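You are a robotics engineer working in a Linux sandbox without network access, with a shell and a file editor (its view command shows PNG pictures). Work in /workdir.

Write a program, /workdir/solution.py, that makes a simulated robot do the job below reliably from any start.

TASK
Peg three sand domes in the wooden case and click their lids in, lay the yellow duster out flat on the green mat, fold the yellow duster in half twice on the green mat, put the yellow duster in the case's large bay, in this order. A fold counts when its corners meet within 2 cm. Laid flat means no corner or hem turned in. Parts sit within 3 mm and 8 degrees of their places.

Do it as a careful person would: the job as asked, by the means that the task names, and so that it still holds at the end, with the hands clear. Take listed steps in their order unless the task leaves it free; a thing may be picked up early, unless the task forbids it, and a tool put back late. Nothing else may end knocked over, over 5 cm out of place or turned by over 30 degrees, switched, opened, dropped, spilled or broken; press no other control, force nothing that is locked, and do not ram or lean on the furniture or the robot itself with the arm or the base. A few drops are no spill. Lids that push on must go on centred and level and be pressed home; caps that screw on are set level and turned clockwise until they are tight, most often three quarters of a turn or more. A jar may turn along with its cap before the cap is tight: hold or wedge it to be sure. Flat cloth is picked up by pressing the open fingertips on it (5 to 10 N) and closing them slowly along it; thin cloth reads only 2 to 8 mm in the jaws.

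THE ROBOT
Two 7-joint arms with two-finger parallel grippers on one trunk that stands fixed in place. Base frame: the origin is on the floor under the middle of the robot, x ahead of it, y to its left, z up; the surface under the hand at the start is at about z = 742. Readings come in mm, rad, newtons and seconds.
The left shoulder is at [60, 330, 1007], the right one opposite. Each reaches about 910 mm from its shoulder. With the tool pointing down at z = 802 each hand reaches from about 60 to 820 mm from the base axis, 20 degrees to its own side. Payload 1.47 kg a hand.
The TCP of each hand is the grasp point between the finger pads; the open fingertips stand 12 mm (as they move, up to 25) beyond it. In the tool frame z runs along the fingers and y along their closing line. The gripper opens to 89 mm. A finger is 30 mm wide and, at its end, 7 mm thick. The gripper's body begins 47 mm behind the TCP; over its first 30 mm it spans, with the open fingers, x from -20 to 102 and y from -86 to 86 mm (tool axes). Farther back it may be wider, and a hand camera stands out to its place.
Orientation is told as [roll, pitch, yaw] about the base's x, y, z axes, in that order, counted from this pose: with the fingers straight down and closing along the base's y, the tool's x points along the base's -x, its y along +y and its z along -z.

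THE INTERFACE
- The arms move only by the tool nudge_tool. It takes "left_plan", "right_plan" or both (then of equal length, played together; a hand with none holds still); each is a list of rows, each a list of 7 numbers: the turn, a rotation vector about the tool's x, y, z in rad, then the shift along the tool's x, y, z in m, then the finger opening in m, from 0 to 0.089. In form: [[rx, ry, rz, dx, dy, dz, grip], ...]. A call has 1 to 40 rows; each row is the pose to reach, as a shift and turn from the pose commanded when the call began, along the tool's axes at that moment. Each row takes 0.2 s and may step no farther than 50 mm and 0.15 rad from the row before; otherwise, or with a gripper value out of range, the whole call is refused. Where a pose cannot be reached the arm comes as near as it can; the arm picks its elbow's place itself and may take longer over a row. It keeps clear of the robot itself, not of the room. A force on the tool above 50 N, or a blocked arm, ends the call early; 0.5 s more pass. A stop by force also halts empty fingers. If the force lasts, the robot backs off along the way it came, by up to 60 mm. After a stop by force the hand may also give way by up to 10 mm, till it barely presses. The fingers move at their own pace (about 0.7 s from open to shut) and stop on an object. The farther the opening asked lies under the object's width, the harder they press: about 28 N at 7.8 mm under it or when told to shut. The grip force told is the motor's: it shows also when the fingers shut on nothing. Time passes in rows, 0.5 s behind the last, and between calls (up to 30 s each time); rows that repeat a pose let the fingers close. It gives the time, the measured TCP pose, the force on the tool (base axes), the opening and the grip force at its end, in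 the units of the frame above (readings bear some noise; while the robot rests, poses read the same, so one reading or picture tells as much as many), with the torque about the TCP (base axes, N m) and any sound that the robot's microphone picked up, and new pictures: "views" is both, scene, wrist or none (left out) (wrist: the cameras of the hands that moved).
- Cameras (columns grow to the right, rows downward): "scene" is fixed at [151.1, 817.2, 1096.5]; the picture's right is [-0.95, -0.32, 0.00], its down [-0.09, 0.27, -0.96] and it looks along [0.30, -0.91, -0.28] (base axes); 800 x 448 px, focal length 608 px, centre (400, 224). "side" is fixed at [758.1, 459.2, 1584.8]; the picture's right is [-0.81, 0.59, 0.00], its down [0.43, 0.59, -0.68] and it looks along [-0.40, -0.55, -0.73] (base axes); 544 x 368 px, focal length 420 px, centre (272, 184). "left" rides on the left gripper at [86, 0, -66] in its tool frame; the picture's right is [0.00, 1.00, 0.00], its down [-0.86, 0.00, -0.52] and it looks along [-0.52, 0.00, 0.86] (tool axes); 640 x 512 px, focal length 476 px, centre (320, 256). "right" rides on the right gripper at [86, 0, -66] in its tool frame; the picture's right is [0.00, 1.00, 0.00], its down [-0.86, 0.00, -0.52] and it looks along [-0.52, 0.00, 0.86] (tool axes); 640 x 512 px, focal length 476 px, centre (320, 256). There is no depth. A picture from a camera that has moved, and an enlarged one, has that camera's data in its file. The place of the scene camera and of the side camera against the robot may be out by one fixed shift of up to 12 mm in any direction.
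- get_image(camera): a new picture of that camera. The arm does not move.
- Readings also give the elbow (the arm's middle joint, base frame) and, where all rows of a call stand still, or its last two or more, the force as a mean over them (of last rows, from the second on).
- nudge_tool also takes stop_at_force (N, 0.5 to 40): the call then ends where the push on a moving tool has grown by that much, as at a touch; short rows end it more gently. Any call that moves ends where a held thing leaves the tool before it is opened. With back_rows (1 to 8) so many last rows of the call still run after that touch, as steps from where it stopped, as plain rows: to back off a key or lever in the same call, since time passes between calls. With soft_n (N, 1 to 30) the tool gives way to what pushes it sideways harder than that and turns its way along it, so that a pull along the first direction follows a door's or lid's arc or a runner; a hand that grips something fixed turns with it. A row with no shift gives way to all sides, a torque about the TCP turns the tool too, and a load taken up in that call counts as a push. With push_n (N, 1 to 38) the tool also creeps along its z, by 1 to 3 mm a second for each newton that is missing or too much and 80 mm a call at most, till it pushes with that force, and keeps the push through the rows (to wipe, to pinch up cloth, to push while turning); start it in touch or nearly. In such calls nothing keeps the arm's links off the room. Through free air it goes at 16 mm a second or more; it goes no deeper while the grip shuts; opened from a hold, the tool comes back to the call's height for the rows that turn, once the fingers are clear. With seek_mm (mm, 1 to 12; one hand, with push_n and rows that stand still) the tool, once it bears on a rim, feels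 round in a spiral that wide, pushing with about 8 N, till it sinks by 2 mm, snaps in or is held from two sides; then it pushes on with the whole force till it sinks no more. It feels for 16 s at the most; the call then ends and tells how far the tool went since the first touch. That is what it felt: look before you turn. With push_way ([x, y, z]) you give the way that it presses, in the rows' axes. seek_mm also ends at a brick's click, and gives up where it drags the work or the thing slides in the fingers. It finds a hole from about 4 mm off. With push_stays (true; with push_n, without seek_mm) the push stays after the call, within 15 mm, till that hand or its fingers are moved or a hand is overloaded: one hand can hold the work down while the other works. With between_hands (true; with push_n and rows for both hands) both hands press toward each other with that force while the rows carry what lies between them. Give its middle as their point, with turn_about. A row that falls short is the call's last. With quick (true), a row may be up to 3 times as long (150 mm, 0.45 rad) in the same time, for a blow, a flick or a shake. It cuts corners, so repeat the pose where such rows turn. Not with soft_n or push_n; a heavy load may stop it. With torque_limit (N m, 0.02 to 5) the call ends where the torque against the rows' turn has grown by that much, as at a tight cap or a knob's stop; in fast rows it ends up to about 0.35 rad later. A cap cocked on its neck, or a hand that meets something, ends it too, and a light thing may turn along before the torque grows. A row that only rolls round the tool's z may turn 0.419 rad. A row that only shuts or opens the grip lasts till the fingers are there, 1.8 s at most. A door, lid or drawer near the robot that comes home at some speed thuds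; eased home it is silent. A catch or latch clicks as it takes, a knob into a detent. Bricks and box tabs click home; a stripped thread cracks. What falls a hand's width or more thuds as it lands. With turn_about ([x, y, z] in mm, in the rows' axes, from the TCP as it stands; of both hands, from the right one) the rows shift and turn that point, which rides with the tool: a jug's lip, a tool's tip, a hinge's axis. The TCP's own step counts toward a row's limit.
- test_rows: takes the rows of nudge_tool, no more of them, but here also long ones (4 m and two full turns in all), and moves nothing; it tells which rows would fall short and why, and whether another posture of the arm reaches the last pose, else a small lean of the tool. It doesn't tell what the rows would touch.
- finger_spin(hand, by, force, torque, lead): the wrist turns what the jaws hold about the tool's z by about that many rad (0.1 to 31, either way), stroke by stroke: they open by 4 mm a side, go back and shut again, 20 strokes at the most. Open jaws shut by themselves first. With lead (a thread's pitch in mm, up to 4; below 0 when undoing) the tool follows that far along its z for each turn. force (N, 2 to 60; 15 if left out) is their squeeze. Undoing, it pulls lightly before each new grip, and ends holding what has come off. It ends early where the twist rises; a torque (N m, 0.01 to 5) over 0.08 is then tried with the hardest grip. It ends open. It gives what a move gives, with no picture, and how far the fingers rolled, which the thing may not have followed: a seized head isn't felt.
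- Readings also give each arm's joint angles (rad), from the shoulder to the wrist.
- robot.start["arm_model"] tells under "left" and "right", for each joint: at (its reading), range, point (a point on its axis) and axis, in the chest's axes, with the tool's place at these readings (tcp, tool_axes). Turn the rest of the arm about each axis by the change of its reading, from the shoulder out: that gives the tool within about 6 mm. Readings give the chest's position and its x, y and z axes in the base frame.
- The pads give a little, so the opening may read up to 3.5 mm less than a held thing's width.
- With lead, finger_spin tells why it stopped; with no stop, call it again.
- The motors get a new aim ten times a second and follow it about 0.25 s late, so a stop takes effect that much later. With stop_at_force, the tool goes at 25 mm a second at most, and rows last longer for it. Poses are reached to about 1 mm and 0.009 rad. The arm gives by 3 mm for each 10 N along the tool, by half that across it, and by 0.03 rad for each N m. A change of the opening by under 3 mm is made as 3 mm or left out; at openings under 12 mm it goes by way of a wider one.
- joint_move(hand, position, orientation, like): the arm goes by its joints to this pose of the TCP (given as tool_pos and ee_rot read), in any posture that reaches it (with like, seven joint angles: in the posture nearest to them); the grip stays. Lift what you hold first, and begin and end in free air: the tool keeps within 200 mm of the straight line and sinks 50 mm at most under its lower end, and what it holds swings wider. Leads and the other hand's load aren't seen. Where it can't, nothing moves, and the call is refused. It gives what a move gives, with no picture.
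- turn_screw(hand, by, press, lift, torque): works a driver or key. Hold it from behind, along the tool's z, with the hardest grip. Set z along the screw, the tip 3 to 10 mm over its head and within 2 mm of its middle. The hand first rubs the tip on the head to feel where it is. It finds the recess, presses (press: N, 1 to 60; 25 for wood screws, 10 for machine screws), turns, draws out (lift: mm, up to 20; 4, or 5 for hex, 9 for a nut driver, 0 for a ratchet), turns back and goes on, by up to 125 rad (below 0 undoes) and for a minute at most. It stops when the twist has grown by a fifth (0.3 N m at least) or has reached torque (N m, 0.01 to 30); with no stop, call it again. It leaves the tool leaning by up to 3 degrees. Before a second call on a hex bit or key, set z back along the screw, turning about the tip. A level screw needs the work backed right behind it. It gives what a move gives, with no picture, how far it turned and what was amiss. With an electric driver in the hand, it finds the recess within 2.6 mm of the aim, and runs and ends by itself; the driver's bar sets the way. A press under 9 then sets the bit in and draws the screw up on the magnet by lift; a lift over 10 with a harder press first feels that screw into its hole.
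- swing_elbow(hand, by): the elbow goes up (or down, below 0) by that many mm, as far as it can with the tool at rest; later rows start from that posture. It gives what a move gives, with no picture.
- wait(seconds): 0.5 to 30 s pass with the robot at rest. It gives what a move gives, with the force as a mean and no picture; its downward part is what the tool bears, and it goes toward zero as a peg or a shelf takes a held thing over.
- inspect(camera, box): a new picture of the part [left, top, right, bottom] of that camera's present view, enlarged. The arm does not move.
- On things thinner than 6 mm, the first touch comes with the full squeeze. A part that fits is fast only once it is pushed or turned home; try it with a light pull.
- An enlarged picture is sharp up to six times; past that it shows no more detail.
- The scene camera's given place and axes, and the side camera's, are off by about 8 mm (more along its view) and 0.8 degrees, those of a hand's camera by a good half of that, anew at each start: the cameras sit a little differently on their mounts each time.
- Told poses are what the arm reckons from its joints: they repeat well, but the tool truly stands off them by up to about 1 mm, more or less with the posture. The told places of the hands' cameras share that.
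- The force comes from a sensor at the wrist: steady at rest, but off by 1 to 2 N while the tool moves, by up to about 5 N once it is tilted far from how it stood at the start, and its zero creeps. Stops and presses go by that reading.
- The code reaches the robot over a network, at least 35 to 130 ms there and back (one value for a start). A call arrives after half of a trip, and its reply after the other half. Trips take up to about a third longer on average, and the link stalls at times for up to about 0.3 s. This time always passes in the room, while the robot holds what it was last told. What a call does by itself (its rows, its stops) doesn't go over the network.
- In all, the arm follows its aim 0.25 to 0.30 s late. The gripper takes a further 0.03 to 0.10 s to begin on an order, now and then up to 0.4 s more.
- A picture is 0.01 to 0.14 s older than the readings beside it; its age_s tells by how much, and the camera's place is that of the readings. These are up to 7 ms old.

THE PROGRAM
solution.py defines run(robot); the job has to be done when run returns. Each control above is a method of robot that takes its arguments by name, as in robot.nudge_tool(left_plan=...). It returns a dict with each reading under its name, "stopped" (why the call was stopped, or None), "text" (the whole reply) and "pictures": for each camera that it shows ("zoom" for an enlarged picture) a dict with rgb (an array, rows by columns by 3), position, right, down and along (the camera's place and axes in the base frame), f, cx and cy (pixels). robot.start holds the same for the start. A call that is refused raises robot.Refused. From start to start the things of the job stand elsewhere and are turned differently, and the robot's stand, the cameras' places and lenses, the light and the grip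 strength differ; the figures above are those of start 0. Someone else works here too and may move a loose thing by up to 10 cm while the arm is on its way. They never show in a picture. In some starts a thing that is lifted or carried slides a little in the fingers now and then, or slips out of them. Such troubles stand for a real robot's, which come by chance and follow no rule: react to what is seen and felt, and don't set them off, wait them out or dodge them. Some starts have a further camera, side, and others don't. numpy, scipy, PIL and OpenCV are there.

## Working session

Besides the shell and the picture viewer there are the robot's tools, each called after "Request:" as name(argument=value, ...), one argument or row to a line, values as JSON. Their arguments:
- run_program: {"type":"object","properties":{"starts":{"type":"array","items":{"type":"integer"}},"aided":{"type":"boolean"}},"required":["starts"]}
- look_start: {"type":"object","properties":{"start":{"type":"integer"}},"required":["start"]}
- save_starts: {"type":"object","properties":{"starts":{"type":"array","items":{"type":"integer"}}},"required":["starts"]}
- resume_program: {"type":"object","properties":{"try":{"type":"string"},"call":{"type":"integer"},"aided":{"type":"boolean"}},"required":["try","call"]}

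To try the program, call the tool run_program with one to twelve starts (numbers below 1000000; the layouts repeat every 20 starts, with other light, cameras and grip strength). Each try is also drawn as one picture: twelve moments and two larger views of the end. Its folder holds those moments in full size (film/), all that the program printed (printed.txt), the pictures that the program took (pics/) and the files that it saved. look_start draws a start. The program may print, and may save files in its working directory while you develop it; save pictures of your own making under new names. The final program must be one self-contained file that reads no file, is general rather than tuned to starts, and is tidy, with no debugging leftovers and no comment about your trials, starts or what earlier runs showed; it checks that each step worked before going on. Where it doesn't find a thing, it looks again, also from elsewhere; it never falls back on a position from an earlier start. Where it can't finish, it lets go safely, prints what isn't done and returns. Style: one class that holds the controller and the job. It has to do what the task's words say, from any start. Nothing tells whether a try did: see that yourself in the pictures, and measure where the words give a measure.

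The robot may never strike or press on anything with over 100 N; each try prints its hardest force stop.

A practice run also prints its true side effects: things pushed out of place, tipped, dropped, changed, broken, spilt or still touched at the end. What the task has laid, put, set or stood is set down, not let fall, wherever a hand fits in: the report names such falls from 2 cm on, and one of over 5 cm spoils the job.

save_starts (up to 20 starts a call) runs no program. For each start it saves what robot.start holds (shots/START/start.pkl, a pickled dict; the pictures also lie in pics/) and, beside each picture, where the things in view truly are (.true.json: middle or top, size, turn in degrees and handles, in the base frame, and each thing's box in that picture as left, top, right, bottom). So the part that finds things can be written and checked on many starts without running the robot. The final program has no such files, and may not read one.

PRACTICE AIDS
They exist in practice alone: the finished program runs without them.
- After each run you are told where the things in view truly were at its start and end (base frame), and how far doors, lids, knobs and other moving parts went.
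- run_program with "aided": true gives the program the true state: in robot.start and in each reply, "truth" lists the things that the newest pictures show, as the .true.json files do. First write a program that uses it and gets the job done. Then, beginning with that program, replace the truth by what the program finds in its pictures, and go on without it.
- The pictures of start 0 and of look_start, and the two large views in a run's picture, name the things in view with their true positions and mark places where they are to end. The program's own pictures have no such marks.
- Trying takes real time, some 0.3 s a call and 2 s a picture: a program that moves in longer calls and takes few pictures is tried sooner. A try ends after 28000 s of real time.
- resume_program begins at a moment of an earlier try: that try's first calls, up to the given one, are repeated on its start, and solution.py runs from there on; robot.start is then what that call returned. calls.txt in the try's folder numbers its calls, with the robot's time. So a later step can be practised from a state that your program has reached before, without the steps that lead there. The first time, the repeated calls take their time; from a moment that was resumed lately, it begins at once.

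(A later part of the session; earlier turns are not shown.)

```bash
cd /workdir; for r in 054_start142 054_start144 054_start151 054_start153 054_start154 054_start156 060_start161 060_start165 060_start166 060_start171; do echo == $r; awk '/GAPS fold2/{p=1} p&&/GAPS (fold2|freed|bay0|bay )|lifted|MISS|FOLDED bay/{print} /FINISHED|TROUBLE!/{if(p)exit}' runs/$r/log.txt | sed -E 's/ o\[[^]]*\] F\[[^]]*\]//; s/near \[[^]]*\]//; s/\.0//g' | cut -c1-150; done
```

```text
== 054_start142
 906.9 GAPS fold2 [[12, -13, 6], [-4, 3, 7], [-2, 4, 1], [-6, 5, 7]]  max 25
 923.1 lifted l [510, -60.3, 791.4] w2.8 ff27.4
 938.8 lifted r [385.5, -42.5, 792.3] w4 ff27.7
 951.5 GAPS freed [[10, 0, 9], [-3, 0, 12], [-6, 0, 7], [-1, 0, 17]]  max 16
 955 FOLDED bay0 off 12.9 [156. 165.] over [2, 1, 2, 4] wavy 13 blunt [2, 12, 4, 2] skew 2 rucks 168
 955 GAPS bay0 [[10, 0, 9], [-3, 0, 12], [-6, 0, 7], [-1, 0, 17]]  max 16
 969.5 FOLDED bay off 11.3 [156. 165.] over [5, 3, 2, 8] wavy 11 blunt [2, 11, 6, 2] skew 2 rucks 212
 969.5 GAPS bay [[12, -1, 10], [-2, 0, 11], [-6, -1, 7], [-2, 3, 15]]  max 18
== 054_start144
 703.2 GAPS fold2 [[-2, 6, 2], [-2, -12, 15], [6, 2, 9], [-2, 4, 3]]  max 23
 725.4 lifted l [489.6, -140.4, 797.7] w6.4 ff4.5
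 744 lifted r [371.9, -139.8, 793] w4.4 ff6.4
 755.2 GAPS freed [[4, -1, 8], [-4, -5, 25], [0, 5, 9], [0, 2, 7]]  max 20
 759.2 FOLDED bay0 off 14.4 [156. 165.] over [-12, 2, 2, 4] wavy 3 blunt [3, 2, 1, 1] skew 1 rucks 0
 759.2 GAPS bay0 [[4, -1, 8], [-4, -5, 25], [0, 5, 9], [0, 2, 7]]  max 20
 772.3 FOLDED bay off 9.9 [156. 165.] over [-8, 2, 0, 6] wavy 2 blunt [2, 1, 1, 1] skew 5 rucks 0
 772.3 GAPS bay [[3, -1, 9], [-6, -6, 21], [3, 5, 10], [-1, 3, 9]]  max 18
== 054_start151
 811.5 GAPS fold2 [[-1, 5, 3], [-2, 7, 1], [0, -6, 11], [3, -7, 9]]  max 17
 833.6 lifted l [642.1, 9.7, 794.3] w3.7 ff21.8
 849.4 lifted r [516.5, 10.8, 792.1] w10.7 ff22.1
 862.3 GAPS freed [[12, -5, 9], [-20, -2, 7], [0, 9, 24], [9, -3, 15]]  max 32
 866.3 FOLDED bay0 off 13.7 [165. 156.] over [-11, -3, 3, 9] wavy 8 blunt [2, 3, 6, 2] skew 10 rucks 0
 866.3 GAPS bay0 [[12, -5, 9], [-20, -2, 7], [0, 9, 24], [9, -3, 15]]  max 32
 880.6 FOLDED bay off 18.9 [165. 156.] over [-0, -3, 1, 16] wavy 10 blunt [1, 2, 15, 2] skew 16 rucks 0
 880.6 GAPS bay [[14, 0, 12], [-22, -14, 7], [-4, 16, 18], [12, 0, 15]]  max 40
== 054_start153
 974.3 GAPS fold2 [[0, 6, 4], [-8, 10, 1], [2, -8, 7], [6, -8, 5]]  max 24
 990 lifted l [552.6, -138, 789.6] w3.6 ff16.8
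1009.2 lifted r [427.7, -137.2, 792.9] w4 ff5.1
1020.9 GAPS freed [[1, 3, 9], [3, -1, 7], [-5, 2, 14], [2, -3, 9]]  max 11
1024.8 FOLDED bay0 off 14.8 [165. 156.] over [-8, 1, 6, -3] wavy 3 blunt [3, 4, 2, 2] skew 0 rucks 279
1024.8 GAPS bay0 [[1, 3, 9], [3, -1, 7], [-5, 2, 14], [2, -3, 9]]  max 11
1037.2 FOLDED bay off 6.7 [165. 156.] over [-2, 1, 5, 1] wavy 5 blunt [2, 3, 1, 1] skew 6 rucks 0
1037.2 GAPS bay [[1, 4, 8], [0, -2, 7], [-4, 2, 10], [3, -4, 9]]  max 9
== 054_start154
 587.1 GAPS fold2 [[-3, 2, 1], [1, 0, 4], [7, -5, 8], [-6, 4, 16]]  max 18
 610.5 lifted l [570, 29.1, 797.2] w7.3 ff5.5
 626.2 lifted r [439.2, 32.8, 791.6] w3.8 ff27.3
 638.5 GAPS freed [[1, -4, 7], [6, -7, 8], [2, 4, 11], [-9, 6, 19]]  max 23
 643.5 FOLDED bay0 off 16.7 [165. 156.] over [-11, -3, 6, 13] wavy 7 blunt [1, 3, 6, 3] skew 4 rucks 100
 643.5 GAPS bay0 [[1, -4, 7], [6, -7, 8], [2, 4, 11], [-9, 6, 19]]  max 23
 656.4 FOLDED bay off 22.9 [165. 156.] over [-10, -3, 6, 20] wavy 7 blunt [2, 3, 6, 6] skew 8 rucks 90
 656.4 GAPS bay [[1, -4, 7], [6, -8, 8], [2, 4, 11], [-10, 8, 18]]  max 24
== 054_start156
1161.8 GAPS fold2 [[-2, 5, 10], [1, -5, 9], [5, -3, 3], [-3, 4, 1]]  max 13
1186.2 lifted l [595.1, -40.8, 797.8] w5.3 ff6.2
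1206.8 lifted r [467, -39.3, 799.5] w6 ff5.9
1218.9 GAPS freed [[0, 6, 26], [-3, 2, 25], [6, -4, 16], [-3, -4, 7]]  max 21
1222.1 FOLDED bay0 off 15.1 [165. 156.] over [-12, 2, 3, 7] wavy 4 blunt [1, 3, 5, 0] skew 3 rucks 0
1222.1 GAPS bay0 [[0, 6, 26], [-3, 2, 25], [6, -4, 16], [-3, -4, 7]]  max 21
1234.2 FOLDED bay off 11.1 [165. 156.] over [-4, 2, 1, 13] wavy 7 blunt [1, 2, 3, 9] skew 8 rucks 0
1234.2 GAPS bay [[-7, 8, 13], [-3, 2, 15], [5, -3, 8], [4, -8, 7]]  max 20
== 060_start161
 829.3 GAPS fold2 [[2, -1, 1], [-6, 9, 3], [11, 4, 16], [-7, -12, 12]]  max 24
 849.8 lifted l [490.1, -204.7, 790.1] w4.9 ff28.3
 866.3 lifted r [373.4, -178.7, 793.1] w10.8 ff19.8
 878.6 GAPS freed [[-9, 1, 7], [-5, -2, 9], [18, 10, 12], [-4, -8, 30]]  max 34
 882.6 FOLDED bay0 off 16 [165. 156.] over [-14, 6, -9, -4] wavy 7 blunt [11, 2, 2, 3] skew 16 rucks 517
 882.6 GAPS bay0 [[-9, 1, 7], [-5, -2, 9], [18, 10, 12], [-4, -8, 30]]  max 34
 895.6 FOLDED bay off 17.8 [165. 156.] over [4, 6, -14, 9] wavy 6 blunt [9, 1, 5, 4] skew 25 rucks 837
 895.6 GAPS bay [[-10, -1, 7], [-4, -2, 8], [24, 6, 10], [-11, -4, 12]]  max 36
== 060_start165
 983.7 GAPS fold2 [[2, 12, 7], [-2, -2, 16], [-3, -12, 15], [2, 2, 6]]  max 26
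1000.3 lifted l [579.9, -54.8, 791.3] w3.5 ff28.2
1017.1 lifted r [472.1, -57.5, 793.6] w4.3 ff27.8
1030.1 GAPS freed [[0, 12, 28], [14, -2, 22], [-14, -18, 91], [0, 7, 14]]  max 82
1037.1 FOLDED bay0 off 45 [156. 165.] over [-30, -10, 15, -7] wavy 15 blunt [1, 5, 19, 1] skew 11 rucks 0
1037.1 GAPS bay0 [[-6, 8, 27], [8, -4, 20], [4, -8, 23], [-6, 4, 12]]  max 20
== 060_start166
 610.8 GAPS fold2 [[-9, 8, 10], [2, -4, 1], [4, -7, 2], [3, 4, 2]]  max 21
 633.8 lifted l [484.7, -212.5, 797.7] w5.9 ff4.1
 659.2 lifted r [380.8, -205, 799.8] w6.5 ff4
 671.5 GAPS freed [[-7, 15, 20], [0, -1, 7], [3, 2, 9], [4, -16, 9]]  max 35
 679.3 FOLDED bay0 off 17.8 [156. 165.] over [-15, -6, 3, 8] wavy 9 blunt [3, 4, 6, 5] skew 7 rucks 345
 679.3 GAPS bay0 [[-7, 15, 20], [0, -1, 7], [3, 2, 9], [4, -16, 9]]  max 35
 691.7 FOLDED bay off 17.7 [156. 165.] over [-14, 3, 3, 13] wavy 7 blunt [2, 3, 9, 1] skew 9 rucks 314
 691.7 GAPS bay [[0, 13, 11], [2, -3, 7], [3, 1, 9], [-4, -12, 10]]  max 25
== 060_start171
 876.8 GAPS fold2 [[6, -3, 11], [4, -4, 6], [2, -3, 3], [-14, 10, 2]]  max 25
 902 lifted l [632.2, 8.4, 796.4] w5.7 ff3.5
 923.7 lifted r [522.3, 8.8, 798.8] w7.2 ff4.7
 934.9 GAPS freed [[2, -10, 42], [7, 2, 11], [-7, 6, 12], [-2, 2, 22]]  max 35
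 938 FOLDED bay0 off 16.6 [156. 165.] over [-12, -6, 5, -2] wavy 6 blunt [3, 7, 2, 3] skew 2 rucks 0
 938 GAPS bay0 [[1, -10, 42], [7, 2, 11], [-7, 6, 12], [-2, 2, 23]]  max 35
 954.7 FOLDED bay off 12.2 [156. 165.] over [-8, -3, 4, 4] wavy 8 blunt [2, 7, 5, 5] skew 3 rucks 0
 954.7 GAPS bay [[15, -11, 21], [10, 5, 8], [-26, -3, 8], [2, 9, 15]]  max 44
```

```bash
cd /workdir; for r in runs/054* runs/060*; do if grep -q "GAPS slid" $r/log.txt; then echo == ${r#runs/}; grep -E "(GAPS|FOLDED) (slid|fold2)" $r/log.txt | sed -E 's/near \[[^]]*\]//; s/\.0//g; s/^ *[0-9.]+ //; s/\[1[0-9][0-9]\. 1[0-9][0-9]\.\]//; s/, /,/g; s/FOLDED //; s/GAPS [a-z0-9]+//' | paste - - | cut -c1-170; fi; done
```

```text
== 054_start140
slid off 9.6  over [-0,8,2,5] wavy 8 blunt [2,3,3,10] skew 2 rucks 188	 [[-6,8,15],[-4,2,1],[10,-5,3],[0,-4,4]]  max 23
fold2 off 11.7  over [2,6,2,8] wavy 9 blunt [2,2,12,2] skew 6 rucks 0	 [[-5,8,6],[-4,1,1],[9,-5,3],[-1,-3,4]]  max 19
== 054_start142
slid off 17.8  over [9,11,-9,4] wavy 10 blunt [5,0,12,5] skew 3 rucks 567	 [[12,-8,13],[-6,2,8],[-2,4,1],[-4,2,11]]  max 22
fold2 off 15.1  over [11,8,0,3] wavy 12 blunt [5,3,15,3] skew 5 rucks 165	 [[12,-13,6],[-4,3,7],[-2,4,1],[-6,5,7]]  max 25
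== 054_start144
slid off 8.4  over [-5,4,4,5] wavy 4 blunt [2,4,3,5] skew 4 rucks 231	 [[-2,7,3],[-3,-14,23],[5,2,12],[-1,5,4]]  max 29
fold2 off 5.8  over [-2,4,3,4] wavy 3 blunt [2,4,3,4] skew 2 rucks 45	 [[-2,6,2],[-2,-12,15],[6,2,9],[-2,4,3]]  max 23
== 054_start148
slid off 8.2  over [-4,8,-3,-0] wavy 5 blunt [5,2,6,5] skew 1 rucks 325	 [[0,15,4],[-15,-31,37],[11,1,9],[4,14,6]]  max 59
fold2 off 11  over [-1,6,-2,7] wavy 8 blunt [5,2,11,3] skew 6 rucks 248	 [[-1,6,2],[-15,-8,39],[13,-4,1],[4,4,3]]  max 47
== 054_start151
slid off 9.3  over [-5,3,4,-2] wavy 4 blunt [1,3,2,2] skew 2 rucks 439	 [[0,9,3],[-1,12,1],[0,-10,25],[2,-11,21]]  max 33
fold2 off 6.9  over [-4,1,3,4] wavy 5 blunt [1,3,6,3] skew 2 rucks 0	 [[-1,5,3],[-2,7,1],[0,-6,11],[3,-7,9]]  max 17
== 054_start153
slid off 6.8  over [-1,4,3,-2] wavy 3 blunt [3,1,3,2] skew 4 rucks 375	 [[2,6,6],[-5,10,1],[-3,-7,14],[6,-10,16]]  max 27
fold2 off 6.2  over [-1,4,4,-2] wavy 3 blunt [4,2,3,1] skew 5 rucks 380	 [[0,6,4],[-8,10,1],[2,-8,7],[6,-8,5]]  max 24
== 054_start154
slid off 8.2  over [-4,5,4,-1] wavy 3 blunt [3,4,3,3] skew 0 rucks 345	 [[-4,11,1],[-1,9,7],[5,1,15],[1,-22,25]]  max 41
fold2 off 9.2  over [-2,3,5,10] wavy 7 blunt [3,4,9,1] skew 5 rucks 249	 [[-3,2,1],[1,0,4],[7,-5,8],[-6,4,16]]  max 18
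== 054_start155
slid off 21.6  over [-1,7,2,23] wavy 19 blunt [3,3,22,2] skew 10 rucks 150	 [[33,10,5],[28,16,2],[10,40,11],[-71,-65,3]]  max 133
fold2 off 22.5  over [-1,7,3,22] wavy 18 blunt [3,3,22,2] skew 10 rucks 0	 [[34,10,3],[28,16,1],[10,39,7],[-71,-65,3]]  max 132
== 054_start156
slid off 10.2  over [-3,9,2,-1] wavy 3 blunt [3,3,3,4] skew 1 rucks 240	 [[2,-5,27],[-2,-6,17],[4,2,3],[-4,8,1]]  max 29
fold2 off 5.7  over [0,5,3,4] wavy 5 blunt [3,2,3,6] skew 3 rucks 0	 [[-2,5,10],[1,-5,9],[5,-3,3],[-3,4,1]]  max 13
== 054_start159
slid off 10.4  over [-2,7,1,-3] wavy 5 blunt [2,5,1,7] skew 8 rucks 53	 [[-3,4,8],[11,-11,14],[2,-3,20],[-11,9,1]]  max 32
fold2 off 8.4  over [2,7,-0,3] wavy 6 blunt [4,1,8,2] skew 8 rucks 0	 [[-4,6,6],[10,-11,8],[4,-5,16],[-12,11,1]]  max 32
== 060_start161
slid off 13.9  over [2,14,-5,-0] wavy 9 blunt [11,2,5,8] skew 4 rucks 195	 [[4,3,1],[-6,12,5],[8,1,29],[-8,-16,24]]  max 34
fold2 off 12.9  over [3,9,-3,9] wavy 9 blunt [13,2,8,5] skew 16 rucks 407	 [[2,-1,1],[-6,9,3],[11,4,16],[-7,-12,12]]  max 24
== 060_start163
slid off 22.4  over [4,10,-12,26] wavy 13 blunt [3,3,15,8] skew 2 rucks 225	 [[-6,20,29],[-2,-8,6],[7,-8,7],[2,-2,1]]  max 38
fold2 off 32.4  over [3,6,-7,36] wavy 13 blunt [4,5,18,4] skew 10 rucks 609	 [[-13,27,13],[4,-4,1],[7,-14,2],[1,-8,1]]  max 47
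== 060_start165
slid off 14.7  over [-4,7,8,-8] wavy 3 blunt [3,5,1,4] skew 7 rucks 311	 [[3,14,7],[-2,-3,22],[-6,-15,25],[4,4,6]]  max 35
fold2 off 13.6  over [-4,6,9,1] wavy 3 blunt [2,5,5,3] skew 2 rucks 120	 [[2,12,7],[-2,-2,16],[-3,-12,15],[2,2,6]]  max 26
slid off 12.1  over [3,8,6,14] wavy 10 blunt [5,2,12,4] skew 1 rucks 460	 [[9,3,1],[-13,-19,27],[-5,12,20],[9,4,10]]  max 41
== 060_start166
slid off 12.7  over [3,7,-3,17] wavy 7 blunt [4,3,8,2] skew 0 rucks 347	 [[-16,11,21],[5,-7,1],[7,-8,2],[3,4,5]]  max 35
fold2 off 7.9  over [0,6,-1,12] wavy 4 blunt [3,2,6,3] skew 2 rucks 210	 [[-9,8,10],[2,-4,1],[4,-7,2],[3,4,2]]  max 21
== 060_start169
slid off 11.3  over [-6,9,-2,-3] wavy 10 blunt [1,5,2,10] skew 18 rucks 232	 [[4,-18,26],[-14,19,1],[-4,13,8],[14,-14,18]]  max 49
fold2 off 20.2  over [7,4,-2,18] wavy 16 blunt [2,3,20,1] skew 11 rucks 0	 [[9,-11,11],[-17,16,1],[-6,9,5],[15,-15,6]]  max 45
slid off 8.9  over [-1,12,-4,10] wavy 6 blunt [7,3,9,8] skew 8 rucks 630	 [[2,4,21],[5,4,5],[2,6,3],[-8,-13,26]]  max 31
fold2 off 28.1  over [15,9,-8,32] wavy 13 blunt [5,2,19,4] skew 1 rucks 911	 [[7,1,6],[7,-13,3],[4,-11,2],[-19,22,18]]  max 46
== 060_start171
slid off 5.6  over [-3,8,-3,2] wavy 3 blunt [4,2,3,5] skew 6 rucks 178	 [[6,-2,13],[4,1,7],[2,2,4],[-12,-2,11]]  max 19
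fold2 off 14.1  over [-6,7,2,18] wavy 9 blunt [4,8,13,3] skew 3 rucks 222	 [[6,-3,11],[4,-4,6],[2,-3,3],[-14,10,2]]  max 25
== 060_start177
slid off 7.9  over [-6,5,2,-0] wavy 2 blunt [2,2,1,2] skew 4 rucks 118	 [[1,-7,23],[-5,6,1],[2,5,5],[3,-4,9]]  max 26
fold2 off 5.9  over [-4,2,1,5] wavy 4 blunt [2,6,2,2] skew 4 rucks 0	 [[2,-5,12],[-7,6,1],[1,5,3],[5,-5,6]]  max 18
```

```bash
cd /workdir; for s in 174 167 177; do echo == $s; grep -E "ROUND|DO |TROUBLE|MISS" runs/060_start$s/log.txt | python3 -c "
import sys,re
o=''
for l in sys.stdin:
    m=re.search(r'ROUND after (\S+)',l)
    if m:
        b=re.search(r\"'blunt', \[(.*?)\]\",l); w=re.search(r\"'wavy', (\d+)\",l)
        o+=' %s'%m.group(1)+('(w%s b%s)'%(w.group(1),max(map(float,b.group(1).split(',')))).__round__() if b and m.group(1)!='inf' and float(m.group(1))<45 else '') if False else ' %s'%m.group(1)+('[w%s b%d]'%(w.group(1),max(map(float,b.group(1).split(',')))) if b and m.group(1)!='inf' and float(m.group(1))<45 else '')
    elif 'DO ' in l:
        d=l.split('DO ')[1].strip(); o+=(' >'+d) if d in('1','-1','smooth','nearer') else '\n%s %s:'%(l.split()[0],d)
    elif 'MISS' in l: o+=' M'
    else: o+=' T'
print(o)
"; done
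```

```text
== 174
 295
309.1 one: 220
336.3 ends: M 168
380.1 hem+1: inf
413.7 hem-1: 154
456.2 one: 245
481.0 ends: inf
526.0 hem+1: 137
565.2 one: inf
592.2 ends: inf
627.3 hem+1: 164
661.3 one: inf
688.7 ends: M 154
748.8 hem+1: M 154
797.9 one: inf
827.6 ends: inf
865.6 hem+1: 164
901.7 hem+1: 22[w8 b13] >1 15[w12 b17] >smooth 12[w12 b14] >smooth 12[w10 b14] >-1 10[w9 b12]
1000.9 hem-1: 18[w12 b16] >1 16[w13 b18] >smooth 17[w14 b19] >smooth 9[w8 b11] >-1 11[w9 b13]
1090.3 hem-1: 14[w12 b16] >1 15[w12 b17] >smooth 14[w11 b16] >smooth 13[w11 b15] >-1 14[w12 b16]
1191.4 hem-1 over: 53 >smooth 58
1248.0 hem+1: 26[w26 b25] >1 20[w16 b22] >smooth 15[w12 b17] >smooth 79
1326.5 hem+1:
== 167
 314
308.3 one: inf
343.4 ends: inf
385.2 hem+1: inf
421.8 hem-1: 52 >1 41[w34 b8] >smooth 40[w28 b8] >smooth 44[w26 b6]
498.8 hem-1: 31[w17 b16] >1 20[w15 b22] >smooth 19[w15 b21] >smooth 95
578.1 hem+1: 19[w15 b21] >1 18[w14 b20] >smooth 21[w16 b23] >smooth 20[w15 b22] >-1 21[w16 b23]
675.3 hem-1: 24[w18 b26] >1 24[w18 b26] >smooth 22[w17 b24] >smooth 23[w17 b25] >-1 20[w16 b22]
764.9 hem-1: 26[w19 b28] >1 21[w16 b23] >smooth 22[w16 b24] >smooth 22[w16 b24] >-1 21[w16 b23]
856.2 hem+1 over: 23[w17 b25] >smooth 17[w11 b15]
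905.4 hem-1: 15[w12 b17] >1 15[w12 b17] >smooth 12[w9 b14] >smooth 12[w10 b14] >-1 13[w10 b15]
999.8 hem+1: 15[w12 b17] >1 16[w13 b18] >smooth 12[w10 b14] >smooth 14[w11 b16] >-1 16[w13 b18]
1096.7 hem-1: 17[w13 b19] >1 11[w9 b13] >smooth 9[w8 b11] >smooth 9[w8 b11] >-1 9[w8 b11]
1190.8 hem-1: 13[w10 b15] >1 11[w9 b13] >smooth 7[w4 b5] >nearer 7[w6 b9]
== 177
 T 300
548.6 one: 160
582.4 ends: 138
616.7 hem+1: inf
648.0 hem-1: 62 >1 51 >smooth 60 >smooth 42[w11 b15]
727.3 hem-1: 49 >1 39[w10 b15] >smooth 47 >smooth 48
813.6 hem+1: 11[w9 b13] >1 9[w9 b11] >smooth 12[w10 b14] >smooth 15[w13 b17] >-1 9[w8 b11]
898.1 hem-1: 13[w11 b15] >1 12[w10 b14] >smooth 11[w9 b13] >smooth 11[w9 b13] >-1 10[w8 b12]
983.1 hem-1: 13[w10 b15] >1 10[w8 b12] >smooth 12[w9 b14] >smooth 12[w10 b14] >-1 11[w9 b13]
1082.1 hem-1 over: 60 >smooth 47
1133.1 hem+1: 17[w14 b19] >1 11[w10 b13] >smooth 5[w5 b7] >nearer 4[w4 b6]
```

```bash
cd /workdir; for s in 163 178; do echo == $s; grep -B22 -m1 "a layer slipped" runs/060_start$s/log.txt | grep -E "layer|pull|lifted|TRUE|MISS|corner" | sed -E 's/ o\[[^]]*\] F\[[^]]*\]//' | cut -c1-150; grep -A12 -m1 "a layer slipped" runs/060_start$s/log.txt | grep -m1 "TRUE corners"| cut -c1-170; done; echo; grep -h "layer left" runs/060*/log.txt | awk '{print $4,$5,$6}' | tr '\n' ';'; echo; diff <(sed -n '/def second_fold/,/def find_again/p' src_054/e_fold.py) <(sed -n '/def second_fold/,/def find_again/p' src/e_fold.py); for r in runs/054* runs/060*; do grep -E "pull " $r/log.txt | awk '{printf "%s%s ", $5,$6} END{print ""}' | tr -d '[]' | cut -c1-150; done | grep .
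```

```text
== 163
 571.4   TRUE pinched [[744, -109, 1], [751, -115, 4], [444, -106, 45], [422, -116, 27]]
 572.7 layer left 0.0 0.0 2.4
 572.7   TRUE checked [[744, -109, 1], [751, -115, 4], [450, -111, 62], [429, -123, 45]]
 576.6 PIC p017_raw-take_corners_right
 576.6 corner right 22 [ 411. -249.] [ 410. -244.]
 586.0 lifted r [422.8, -231.9, 793.4] w1.9 ff24.3
 586.0   TRUE pinched [[743, -108, 1], [750, -114, 4], [440, -113, 39], [428, -130, 26]]
 589.1 pull 0.1 0.0 [2.4, 1.9]
 591.6 pull -0.3 0.0 [1.9, 1.6]
 593.9 pull -0.4 0.0 [1.9, 1.6]
 596.3 pull -0.3 0.0 [1.9, 1.6]
 598.3 pull -0.5 0.0 [1.9, 1.6]
 598.3 TROUBLE! a layer slipped
 609.9   TRUE corners [[744, -108, 743], [750, -114, 745], [699, -243, 747], [721, -86, 748]] open 0.27 top 788.0 dist [8, 138, 158, 32, 142, 40]
== 178
 498.2   TRUE pinched [[451, -65, 29], [753, -55, 2], [743, -51, 1], [447, -64, 25]]
 499.5 layer left 0.0 0.0 2.9
 499.5   TRUE checked [[458, -72, 47], [753, -55, 2], [743, -51, 1], [453, -71, 43]]
 503.0 PIC p017_raw-take_corners_right
 503.0 corner right 22 [ 435. -213.] [ 430. -203.]
 511.6 lifted r [440.9, -190.9, 794.1] w2.0 ff22.9
 511.6   TRUE pinched [[454, -78, 31], [754, -57, 2], [743, -53, 1], [451, -78, 26]]
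 514.0 pull -0.3 0.0 [2.9, 1.6]
 516.5 pull 0.0 0.0 [2.9, 1.6]
 518.8 pull 0.0 0.0 [2.3, 1.6]
 521.2 pull 0.1 0.0 [2.3, 1.6]
 523.1 pull 1.1 0.0 [2.3, 1.6]
 523.1 TROUBLE! a layer slipped
 533.5   TRUE corners [[729, -33, 757], [757, -58, 745], [745, -54, 743], [726, -39, 763]] open 0.29 top 764.0 dist [39, 12, 31, 9, 29, 40]

0.0 0.0 3.6;0.0 0.0 4.9;0.0 0.0 2.4;0.0 0.0 3.6;0.0 0.0 3.2;0.0 0.0 3.5;0.0 0.0 3.5;0.0 0.0 3.2;0.0 0.0 5.9;0.0 0.0 2.8;0.0 0.0 3.2;0.0 0.0 2.7;0.0 0.0 5.7;0.0 0.0 2.7;0.0 0.0 2.9;
6c6
<         held, slack, self.end = 27, 0.0, {'left': -1, 'right': 1}
---
>         held, slack, self.end = 31, 0.0, {'left': -1, 'right': 1}
12c12
<             points = self.abreast(far.corners, hem.inward, inset + slack + np.array([-12, 12]) * turned, [(u, TABLE + height)])
---
>             points = self.abreast(far.corners, hem.inward, inset + slack + np.array([-1, 1]) * (21 + slack) * turned ** 2, [(u, TABLE + height)])
17c17
<         self.take_corners(hem, [stance(*station) for station in route], (23, 18), np.pi)
---
>         width = self.take_corners(hem, [stance(*station) for station in route], (26, 22), np.pi)
25,26c25,27
<         self.set_free(['left'], far, 45)
<         point = at(far.corners['right'] + far.inward * (held - 4) + far.across * (42 + slack), TABLE + 28)
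---
>         self.check_layers(width)
>         self.set_free(['left'], far, 38)
>         point = at(far.corners['right'] + far.inward * (held + 2) + far.across * 53, TABLE + 28)
2.8,2.0 2.8,1.6 2.8,1.6 2.8,1.6 2.8,1.6 
2.8,1.9 2.8,1.6 2.8,1.6 2.8,1.6 2.8,1.9 
2.9,1.6 2.9,1.6 2.9,1.6 2.9,1.6 2.9,1.6 
2.3,2.3 2.3,2.3 2.3,2.3 2.3,2.1 2.3,2.1 
4.1,1.9 4.1,1.9 4.1,1.9 4.1,1.9 4.1,1.9 
2.8,2.0 2.8,2.0 2.8,2.0 2.8,2.0 2.8,2.0 
3.1,2.4 3.1,2.1 3.1,2.1 2.8,2.1 3.1,2.1 
2.5,2.0 2.0,2.0 2.0,2.0 2.0,2.0 2.0,2.0 
2.4,1.9 2.4,1.9 2.4,1.9 2.4,1.9 2.4,1.9 
2.9,2.9 2.9,2.9 2.9,2.9 2.9,2.9 2.9,2.9 
3.6,1.6 3.6,1.6 3.6,1.6 3.2,1.6 3.2,1.6 
2.4,1.9 1.9,1.6 1.9,1.6 1.9,1.6 1.9,1.6 3.6,1.9 3.6,1.9 3.6,1.9 3.6,1.9 3.6,1.9 
3.2,2.0 3.5,2.0 3.5,2.0 3.2,2.0 3.5,2.0 3.5,1.7 3.5,1.7 3.2,1.7 3.2,1.7 3.2,1.7 
2.7,2.7 2.7,2.7 2.7,2.4 2.7,2.4 2.7,2.4 
2.8,2.8 2.8,2.8 2.8,2.8 2.8,2.8 2.8,2.8 3.2,4.0 3.2,3.6 3.2,3.2 2.8,3.2 3.2,3.2 
2.7,2.7 2.7,3.3 2.7,3.3 2.7,2.7 2.7,2.7 
2.7,2.7 2.7,2.7 2.7,2.7 2.7,2.7 2.7,2.7 
2.9,1.6 2.9,1.6 2.3,1.6 2.3,1.6 2.3,1.6 
```

```bash
cd /workdir; cat src/d_0survey.py | sed -n '1,200p' | cut -c1-200; cat tools/ed.py; cat tools/mockall.py | head -70; python3 -c "import pyflakes" 
```

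```text
    # ------------------------------------------------------------------ finding the things

    def mat_mask(self, pic):
        red, blue, light = self.tints(pic, 2.0)
        return ((abs(red) < 0.15) & (abs(blue) < 0.15) & (light > -0.8)).astype(np.uint8)

    def grid_pixels(self, pic):
        """Pixels on the lines of the mat's grid."""
        mat = cv2.erode(self.mat_mask(pic), np.ones((11, 11), np.uint8)) > 0
        smooth = cv2.GaussianBlur(np.log(pic['rgb'].astype(np.float32).mean(2) + 3), (0, 0), 1.5)
        xx, yy, xy = (cv2.Sobel(smooth, -1, *d) for d in ((2, 0), (0, 2), (1, 1)))
        ridge = np.hypot((xx - yy) / 2, xy) - (xx + yy) / 2
        pixels = np.argwhere(mat & (ridge > np.percentile(ridge[mat], 96)))[:, ::-1]
        return pixels[np.linspace(0, len(pixels) - 1, 1500).astype(int)]

    def calibrate(self, pics):
        """Finds how the cameras sit on the hands: all pictures must show one and the same square grid on the mat."""
        pixels = [self.grid_pixels(pic) for pic in pics]

        def on_mat(x):
            errors = dict(zip(HANDS, x[:12].reshape(2, 6)))
            return [on_plane(self.mounted(pic, errors[pic['hand']]), uv, TABLE) for pic, uv in zip(pics, pixels)]

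        def off_grid(x):
            return wrap(local(np.concatenate(on_mat(x)), grid + x[12:] * [1, 1, 0.001]), GRID)

        def wave(angle):
            return np.exp(2j * np.pi / GRID * local(first, np.r_[first.mean(0)[:2], angle])).mean(0)

        x = np.zeros(15)
        first = on_mat(x)[0]
        angle = max(np.arange(-0.8, 0.8, 0.01), key=lambda a: abs(wave(a)).sum())
        grid = np.r_[placed(np.angle(wave(angle)) * GRID / 2 / np.pi, np.r_[first.mean(0)[:2], angle]), angle]
        for gate in (14, 8, 4, 2.5, 2):
            off = abs(off_grid(x))
            on_line = (off < gate) & (off[:, ::-1] > gate)
            x = least_squares(lambda x: np.r_[off_grid(x)[on_line] / 2, x[:12] / np.tile(np.repeat([3, 5], 3), 2)], x,
                              loss='soft_l1', max_nfev=5).x
        self.log('CAL', np.round(x, 1).tolist(), np.round(np.median(abs(off_grid(x)).min(1).reshape(-1, 1500), 1), 2))  #dbg
        self.mounts = dict(zip(HANDS, x[:12].reshape(2, 6)))

    def plan_view(self, pic, layers, z, cell):
        """The places of a grid of cells at height z, and layers of a picture at these places (zero where unseen)."""
        middle = on_plane(pic, [pic['cx'], pic['cy']], z)
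        steps = np.arange(-0.85, 0.85, cell / norm(middle - pic['position'])) * norm(middle - pic['position'])
        places = middle + np.stack(np.meshgrid(steps, steps, [0], indexing='ij'), -1)[:, :, 0]
        pixels = project(pic, places).astype(np.float32)
        seen = self.in_view(pic, pixels)
        return places, np.stack([cv2.remap(layer.astype(np.float32), pixels, None, cv2.INTER_LINEAR) * seen for layer in layers], -1)

    def mat_corner(self, pics):
        """The near right corner of as much of the mat as the pictures show."""
        seen = []
        for pic in pics:
            mat = cv2.morphologyEx(self.mat_mask(pic), cv2.MORPH_OPEN, np.ones((15, 15), np.uint8))
            labels = cv2.connectedComponents(mat)[1]
            seen.append(on_plane(pic, np.argwhere(labels == np.bincount(labels[labels > 0]).argmax())[::7, ::-1], TABLE))
        return np.percentile(np.concatenate(seen)[:, :2], 0.02, axis=0)

    def find_box(self, pic, half, top, pattern, turn):
        """The pose of the box whose pattern (weights of wood and of maroon at its own places) fits the picture best,
        and how well it fits. The box is taken to lie beside the case, once that is known."""
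        red, blue, _ = self.tints(pic)
        wood = (abs(red - 0.62) < 0.22) & (blue > -0.42)
        places, layers = self.plan_view(pic, [1.0 * wood - self.mat_mask(pic), red > 0.84], top - 4, 4.0)
        if half is BOARD_HALF:
            layers[(abs(local(places, self.case)) < CASE_HALF + 10).all(-1)] = 0
        steps = np.arange(-55, 56) * 4.0
        around, best = np.stack(np.meshgrid(steps, steps, indexing='ij'), -1), (-1, None)
        for angle in np.arange(-turn / 2, turn / 2, 0.06):
            weights = np.stack(pattern(local(around, np.array([0, 0, angle]))), -1).astype(np.float32)
            scores = sum(cv2.filter2D(layers[..., k], -1, weights[..., k], borderType=cv2.BORDER_CONSTANT) for k in (0, 1))
            score = scores.max() / (abs(weights[..., 0]).sum() + np.maximum(weights[..., 1], 0).sum())
            if score > best[0]:
                best = score, np.r_[places.reshape(-1, 3)[scores.argmax(), :2], angle]
        return self.refine_box(pic, half, top, best[1]), best[0]

    def refine_box(self, pic, half, top, pose):
        """Draws the outline of a box that stands on the mat onto the picture's edges."""
        ways = np.repeat([[1, 0], [0, 1], [-1, 0], [0, -1]], 40, 0)
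        points = (ways + ways[:, ::-1] * np.tile(np.linspace(-0.93, 0.93, 40), 4)[:, None]) * half
        mat = self.mat_mask(pic)
        for reach in (4, 3, 2, 1.5, 1, 1):
            xy, out = placed(points, pose), placed(ways, pose) - pose[:2]
            facing = ((pic['position'][:2] - xy) * out).sum(1) > 0
            edge = np.c_[xy, np.where(facing, TABLE, top)]
            along = project(pic, edge + np.cross(UP, np.c_[out, 0 * facing])) - project(pic, edge)
            pixels, normals = project(pic, edge), unit(along) @ [[0, 1], [-1, 0]]
            scale = ((project(pic, edge + np.c_[out, 0 * facing]) - pixels) * normals).sum(1)
            off, weight = self.nearest_edges(pic, pixels, normals, reach * abs(scale).mean(), 1.0)
            beyond = (pixels + normals * (scale * 9)[:, None]).astype(np.float32)
            weight = weight * self.in_view(pic, pixels) * cv2.remap(mat, beyond[None], None, cv2.INTER_NEAREST)[0]
            rows = np.r_[np.c_[out, cross(xy - pose[:2], out), off / scale] * weight[:, None], np.diag([0.3, 0.3, 30, 0])]
            pose = pose + np.linalg.lstsq(rows[:, :3], rows[:, 3], rcond=None)[0]
        return pose

    def find_case(self, pic):
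        def pattern(xy):
            body, near = ((abs(xy) < CASE_HALF + margin).all(-1) for margin in (0, 25))
            bay = (abs(xy - [PEG_OFFSET, 0]) < [PEG_BAY_HALF, BAY_HALF]).all(-1)
            return 1.0 * (body & ~bay) - (near & ~body), 4.0 * bay - 1.0 * (near & ~bay)

        return self.find_box(pic, CASE_HALF, CASE_TOP, pattern, 2 * np.pi)

    def find_board(self, pic):
        def pattern(xy):
            body, near = ((abs(xy) < BOARD_HALF + margin).all(-1) for margin in (0, 30))
            return 2.0 * body - near, 0.0 * body

        return self.find_box(pic, BOARD_HALF, BOARD_TOP, pattern, np.pi)

    def spots_of(self, pic, layer, z, inner, outer, least):
        """The places on the mat round which a layer is higher at the inner radius than at the outer, on most sides;
        the strongest first."""
        places, view = self.plan_view(pic, [layer, np.ones_like(layer)], z, 1.0)
        view = cv2.GaussianBlur(view, (0, 0), 1.8)
        inside, around = (np.stack([np.roll(view, np.round(r * heading(a)).astype(int), (0, 1)) for a in np.arange(12) * np.pi / 6])
                          for r in (inner, outer))
        steps = np.sort((inside[..., 0] - around[..., 0]) * around[..., 1], 0)
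        scores = steps[1:5].mean(0) * (places[..., 0] > self.mat[0] + 8)
        found = []
        while scores.max() > least:
            found.append(places.reshape(-1, 3)[scores.argmax()])
            scores[norm(places - found[-1]) < 1.2 * outer] = 0
        return found

    def free_places(self, pic, room):
        """Places with so much bare mat all round them."""
        places, mat = self.plan_view(pic, [self.mat_mask(pic)], TABLE, 5.0)
        return places[5 * cv2.distanceTransform((mat[..., 0] > 0.5).astype(np.uint8), cv2.DIST_L2, 3) > room]

    def survey(self):
        """Looks at the mat from far and near with both hands, for the cameras' true places and the room to work in."""
        aims = {'left': at([430, 210], TABLE), 'right': at([490, -200], TABLE)}
        for h in HANDS:
            self.posture(h, *self.view_pose(h, aims[h], 560, -1.5 * np.pi))
        self.shift(HANDS, 0, grip=89)
        pics = [self.picture(h) for h in HANDS]
        self.mat = self.mat_corner(pics)
        self.case = self.find_case(pics[0])[0]
        self.travel({'left': (*self.view_pose('left', at(self.case[:2] + [0, 230], TABLE), 380, -np.pi), 89),
                     'right': (*self.view_pose('right', at([500, self.case[1] - 500], TABLE), 450, -np.pi), 89)})
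        pics += [self.picture(h) for h in HANDS]
        self.mat = self.mat_corner(pics)
        self.wall = self.mat[1] - 30
        self.near_x = max(self.mat[0] + 25, 330 + 0.5 * max(0, self.wall + 620))
        self.left_y = self.case[1] - 170
        for h, aside in zip(HANDS, (280, -300)):
            free = np.concatenate([self.free_places(pic, 60) for pic in pics if pic['hand'] == h])
            if len(free):
                aims[h] = free[norm(free[:, :2] - [520, self.case[1] + aside]).argmin()]
        for turn in (1.4, -1.4):
            self.travel({h: (*self.view_pose(h, aims[h], far, self.easy_yaw(h, aims[h]) + turn, CAMERA_TILT), 89)
                         for h, far in zip(HANDS, (190, 240))})
            pics += [self.picture(h) for h in HANDS]
        self.calibrate(pics)
        self.log('mat', np.round(self.mat), 'near', self.near_x)  #dbg

    def look_down(self, xy, distance):
        """The left camera's picture from over a place, with the right hand out of the way."""
        pose = self.view_pose('left', at(xy, TABLE), distance, -1.5 * np.pi)
        self.travel({'left': (*pose, 89), 'right': self.rest_pose('right')}, 860)
        self.tidy_arm('left')
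        return self.picture('left')

    def look_over(self, attempt=0):
        """Finds the case and the board from above, and the likely places of loose domes and lids.
        Later attempts look from elsewhere, and then farther afield."""
        aside = np.array([0, 90]) + (attempt > 0) * 90 * heading(2.4 * attempt)
        for _ in range(3):
            pic = self.look_down(self.case[:2] + aside, 540)
            case, score = self.find_case(pic)
            if score > 0.6:
                break
            aside = np.array([0, 0]) if aside.any() else self.random.uniform(-150, 150, 2)
            self.case = case if score > 0.35 else self.case
        else:
            raise Trouble('the case is not to be seen')
        self.case = case
        board, score = self.find_board(pic)
        self.board = board if score > 0.45 else None
        self.free = self.free_places(pic, 50)
        if attempt > 1:
            pic = self.look_down(self.case[:2] + [70, 130] + heading(2.4 * attempt) * [130, 260], 540)
        red, blue, light = self.tints(pic)
        pale = (np.clip(blue / 0.35 + 0.85, 0, 1) * (light > 0.1) * (abs(red - 0.48) < 0.23)).astype(np.float32)
        domes = self.spots_of(pic, light + np.maximum(red - 0.4, 0) < -1.15, TABLE + 24, 14, 33, 0.2)
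        lids = self.spots_of(pic, cv2.morphologyEx(pale, cv2.MORPH_OPEN, np.ones((3, 3))), TABLE + 10, 3, 11, 0.18)
        pegs = [self.peg(k) for k in range(3)]
        lids = [p for p in lids if all(norm(np.cross(p - d, unit(d - pic['position']))) > 24 for d in domes)
                and all(norm(p - peg) > 17 for peg in pegs)]
        domes = [p for p in domes if all(norm(p - peg) > 30 for peg, has in zip(pegs, self.pegged) if has)]
        self.loose = {'dome': domes, 'lid': self.cocked + lids}
        self.log('OVER case', np.round(self.case, 2).tolist(), 'board', np.round(board, 2).tolist(), {k: [np.round(p[:2]).astype(int).tolist() for p in v] for k, v in self.loose.items()})  #dbg

    def peg(self, k):
        return at(placed([PEG_OFFSET, PEG_ROW[k]], self.case), PEG_TOP)
import re
def sub(f,a,b):
    f='/workdir/src/'+f; s=open(f).read(); assert s.count(a)==1,(f,a,s.count(a)); open(f,'w').write(s.replace(a,b))
def meth(f,name,new):
    f='/workdir/src/'+f; s=open(f).read()
    m=re.search(r'(    @staticmethod\n)?    def '+name+r'\(.*?(?=\n    def |\n    @static|\n    # ---|\Z)',s,re.S); assert m,name
    open(f,'w').write(s[:m.start()]+new.strip('\n')+'\n'+s[m.end():] if new else s[:m.start()]+s[m.end()+1:])
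import sys; sys.path[:0]=['/workdir','/workdir/tools']
from mock import *
import os; os.chdir('/workdir/tmp')
for k in map(int,sys.argv[1:]):
    m=Mock(k); j=Job(m); m.job=j; nop=lambda *a:None
    j.say=j.keep=j.cloth_truth=j.peek=j.gaps=j.zoom=j.true_corners=j.watch=nop
    j.log=lambda *a,**k:(print(*a,**k) if a[0][:4] in os.environ.get('SHOW','DO TROU iron MISS').split() else None)
    c=j.thing('wooden case')['centre']; x0=max(c[0]-166,330+0.5*max(0,c[1]-70)); yl=c[1]-170; o=np.array([x0,yl]); j.truth=None; m.start['truth']=None
    j.case=np.r_[c[:2],0.]; j.mat=j.case[:2]-[191,660]; j.wall=j.mat[1]-30; j.near_x=x0; j.left_y=yl
    j.outline_seen=lambda *a:np.zeros((0,2)); j.corner_of=lambda o,g,*a:g
    print('=====',k,c); j.posture('left',*j.rest_pose('left')[:2]); j.posture('right',*j.rest_pose('right')[:2]); t=time.time()
    dx,dy=35,75
    sl=np.array([max(min(c[0]+37,60+np.sqrt(675**2-(330-(c[1]-261)-80)**2)-80),x0+65),c[1]-261])
    def ear(x,k):
        p=list(o+np.array([[312,-15],[0,-15],[0,-345],[312,-345]],float)+[x,0]); q=p[k]
        return np.array(p[:k]+[q+unit(p[k-1]-q)*25,q+unit(p[k-3]-q)*25]+p[k+1:])
    bay=rect(j.case[:2]+[37,0],0,160,165)
    m.polys=[bay]*int(os.environ.get('NB',0))+[ear(0,0),ear(0,0),ear(75,0),ear(75,3),ear(75,1),ear(0,1),ear(0,1),ear(0,1),ear(0,2),rect(o+[156,-187],0,312,330),rect(o+[dx+156,-dy-83],0,312,165),rect(o+[dx+232,-dy-83],0,160,165),*[rect(sl,0,160,165)]*2,bay,bay]
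    if os.environ.get('NB'): m.polys=[bay]*60; j.fetch_back(j.find_duster()); print('fetched',m.r['t']); continue
    j.layer_left=lambda h:False; j.look_over=nop; j.refine_box=lambda p,h,t,c:c
    print(j.put_duster_away(),'cpu %.0f'%(time.time()-t),'margin %.0f'%m.marg,'t %.0f'%m.r['t'])Traceback (most recent call last):
  File "<string>", line 1, in <module>
    import pyflakes
ModuleNotFoundError: No module named 'pyflakes'
```

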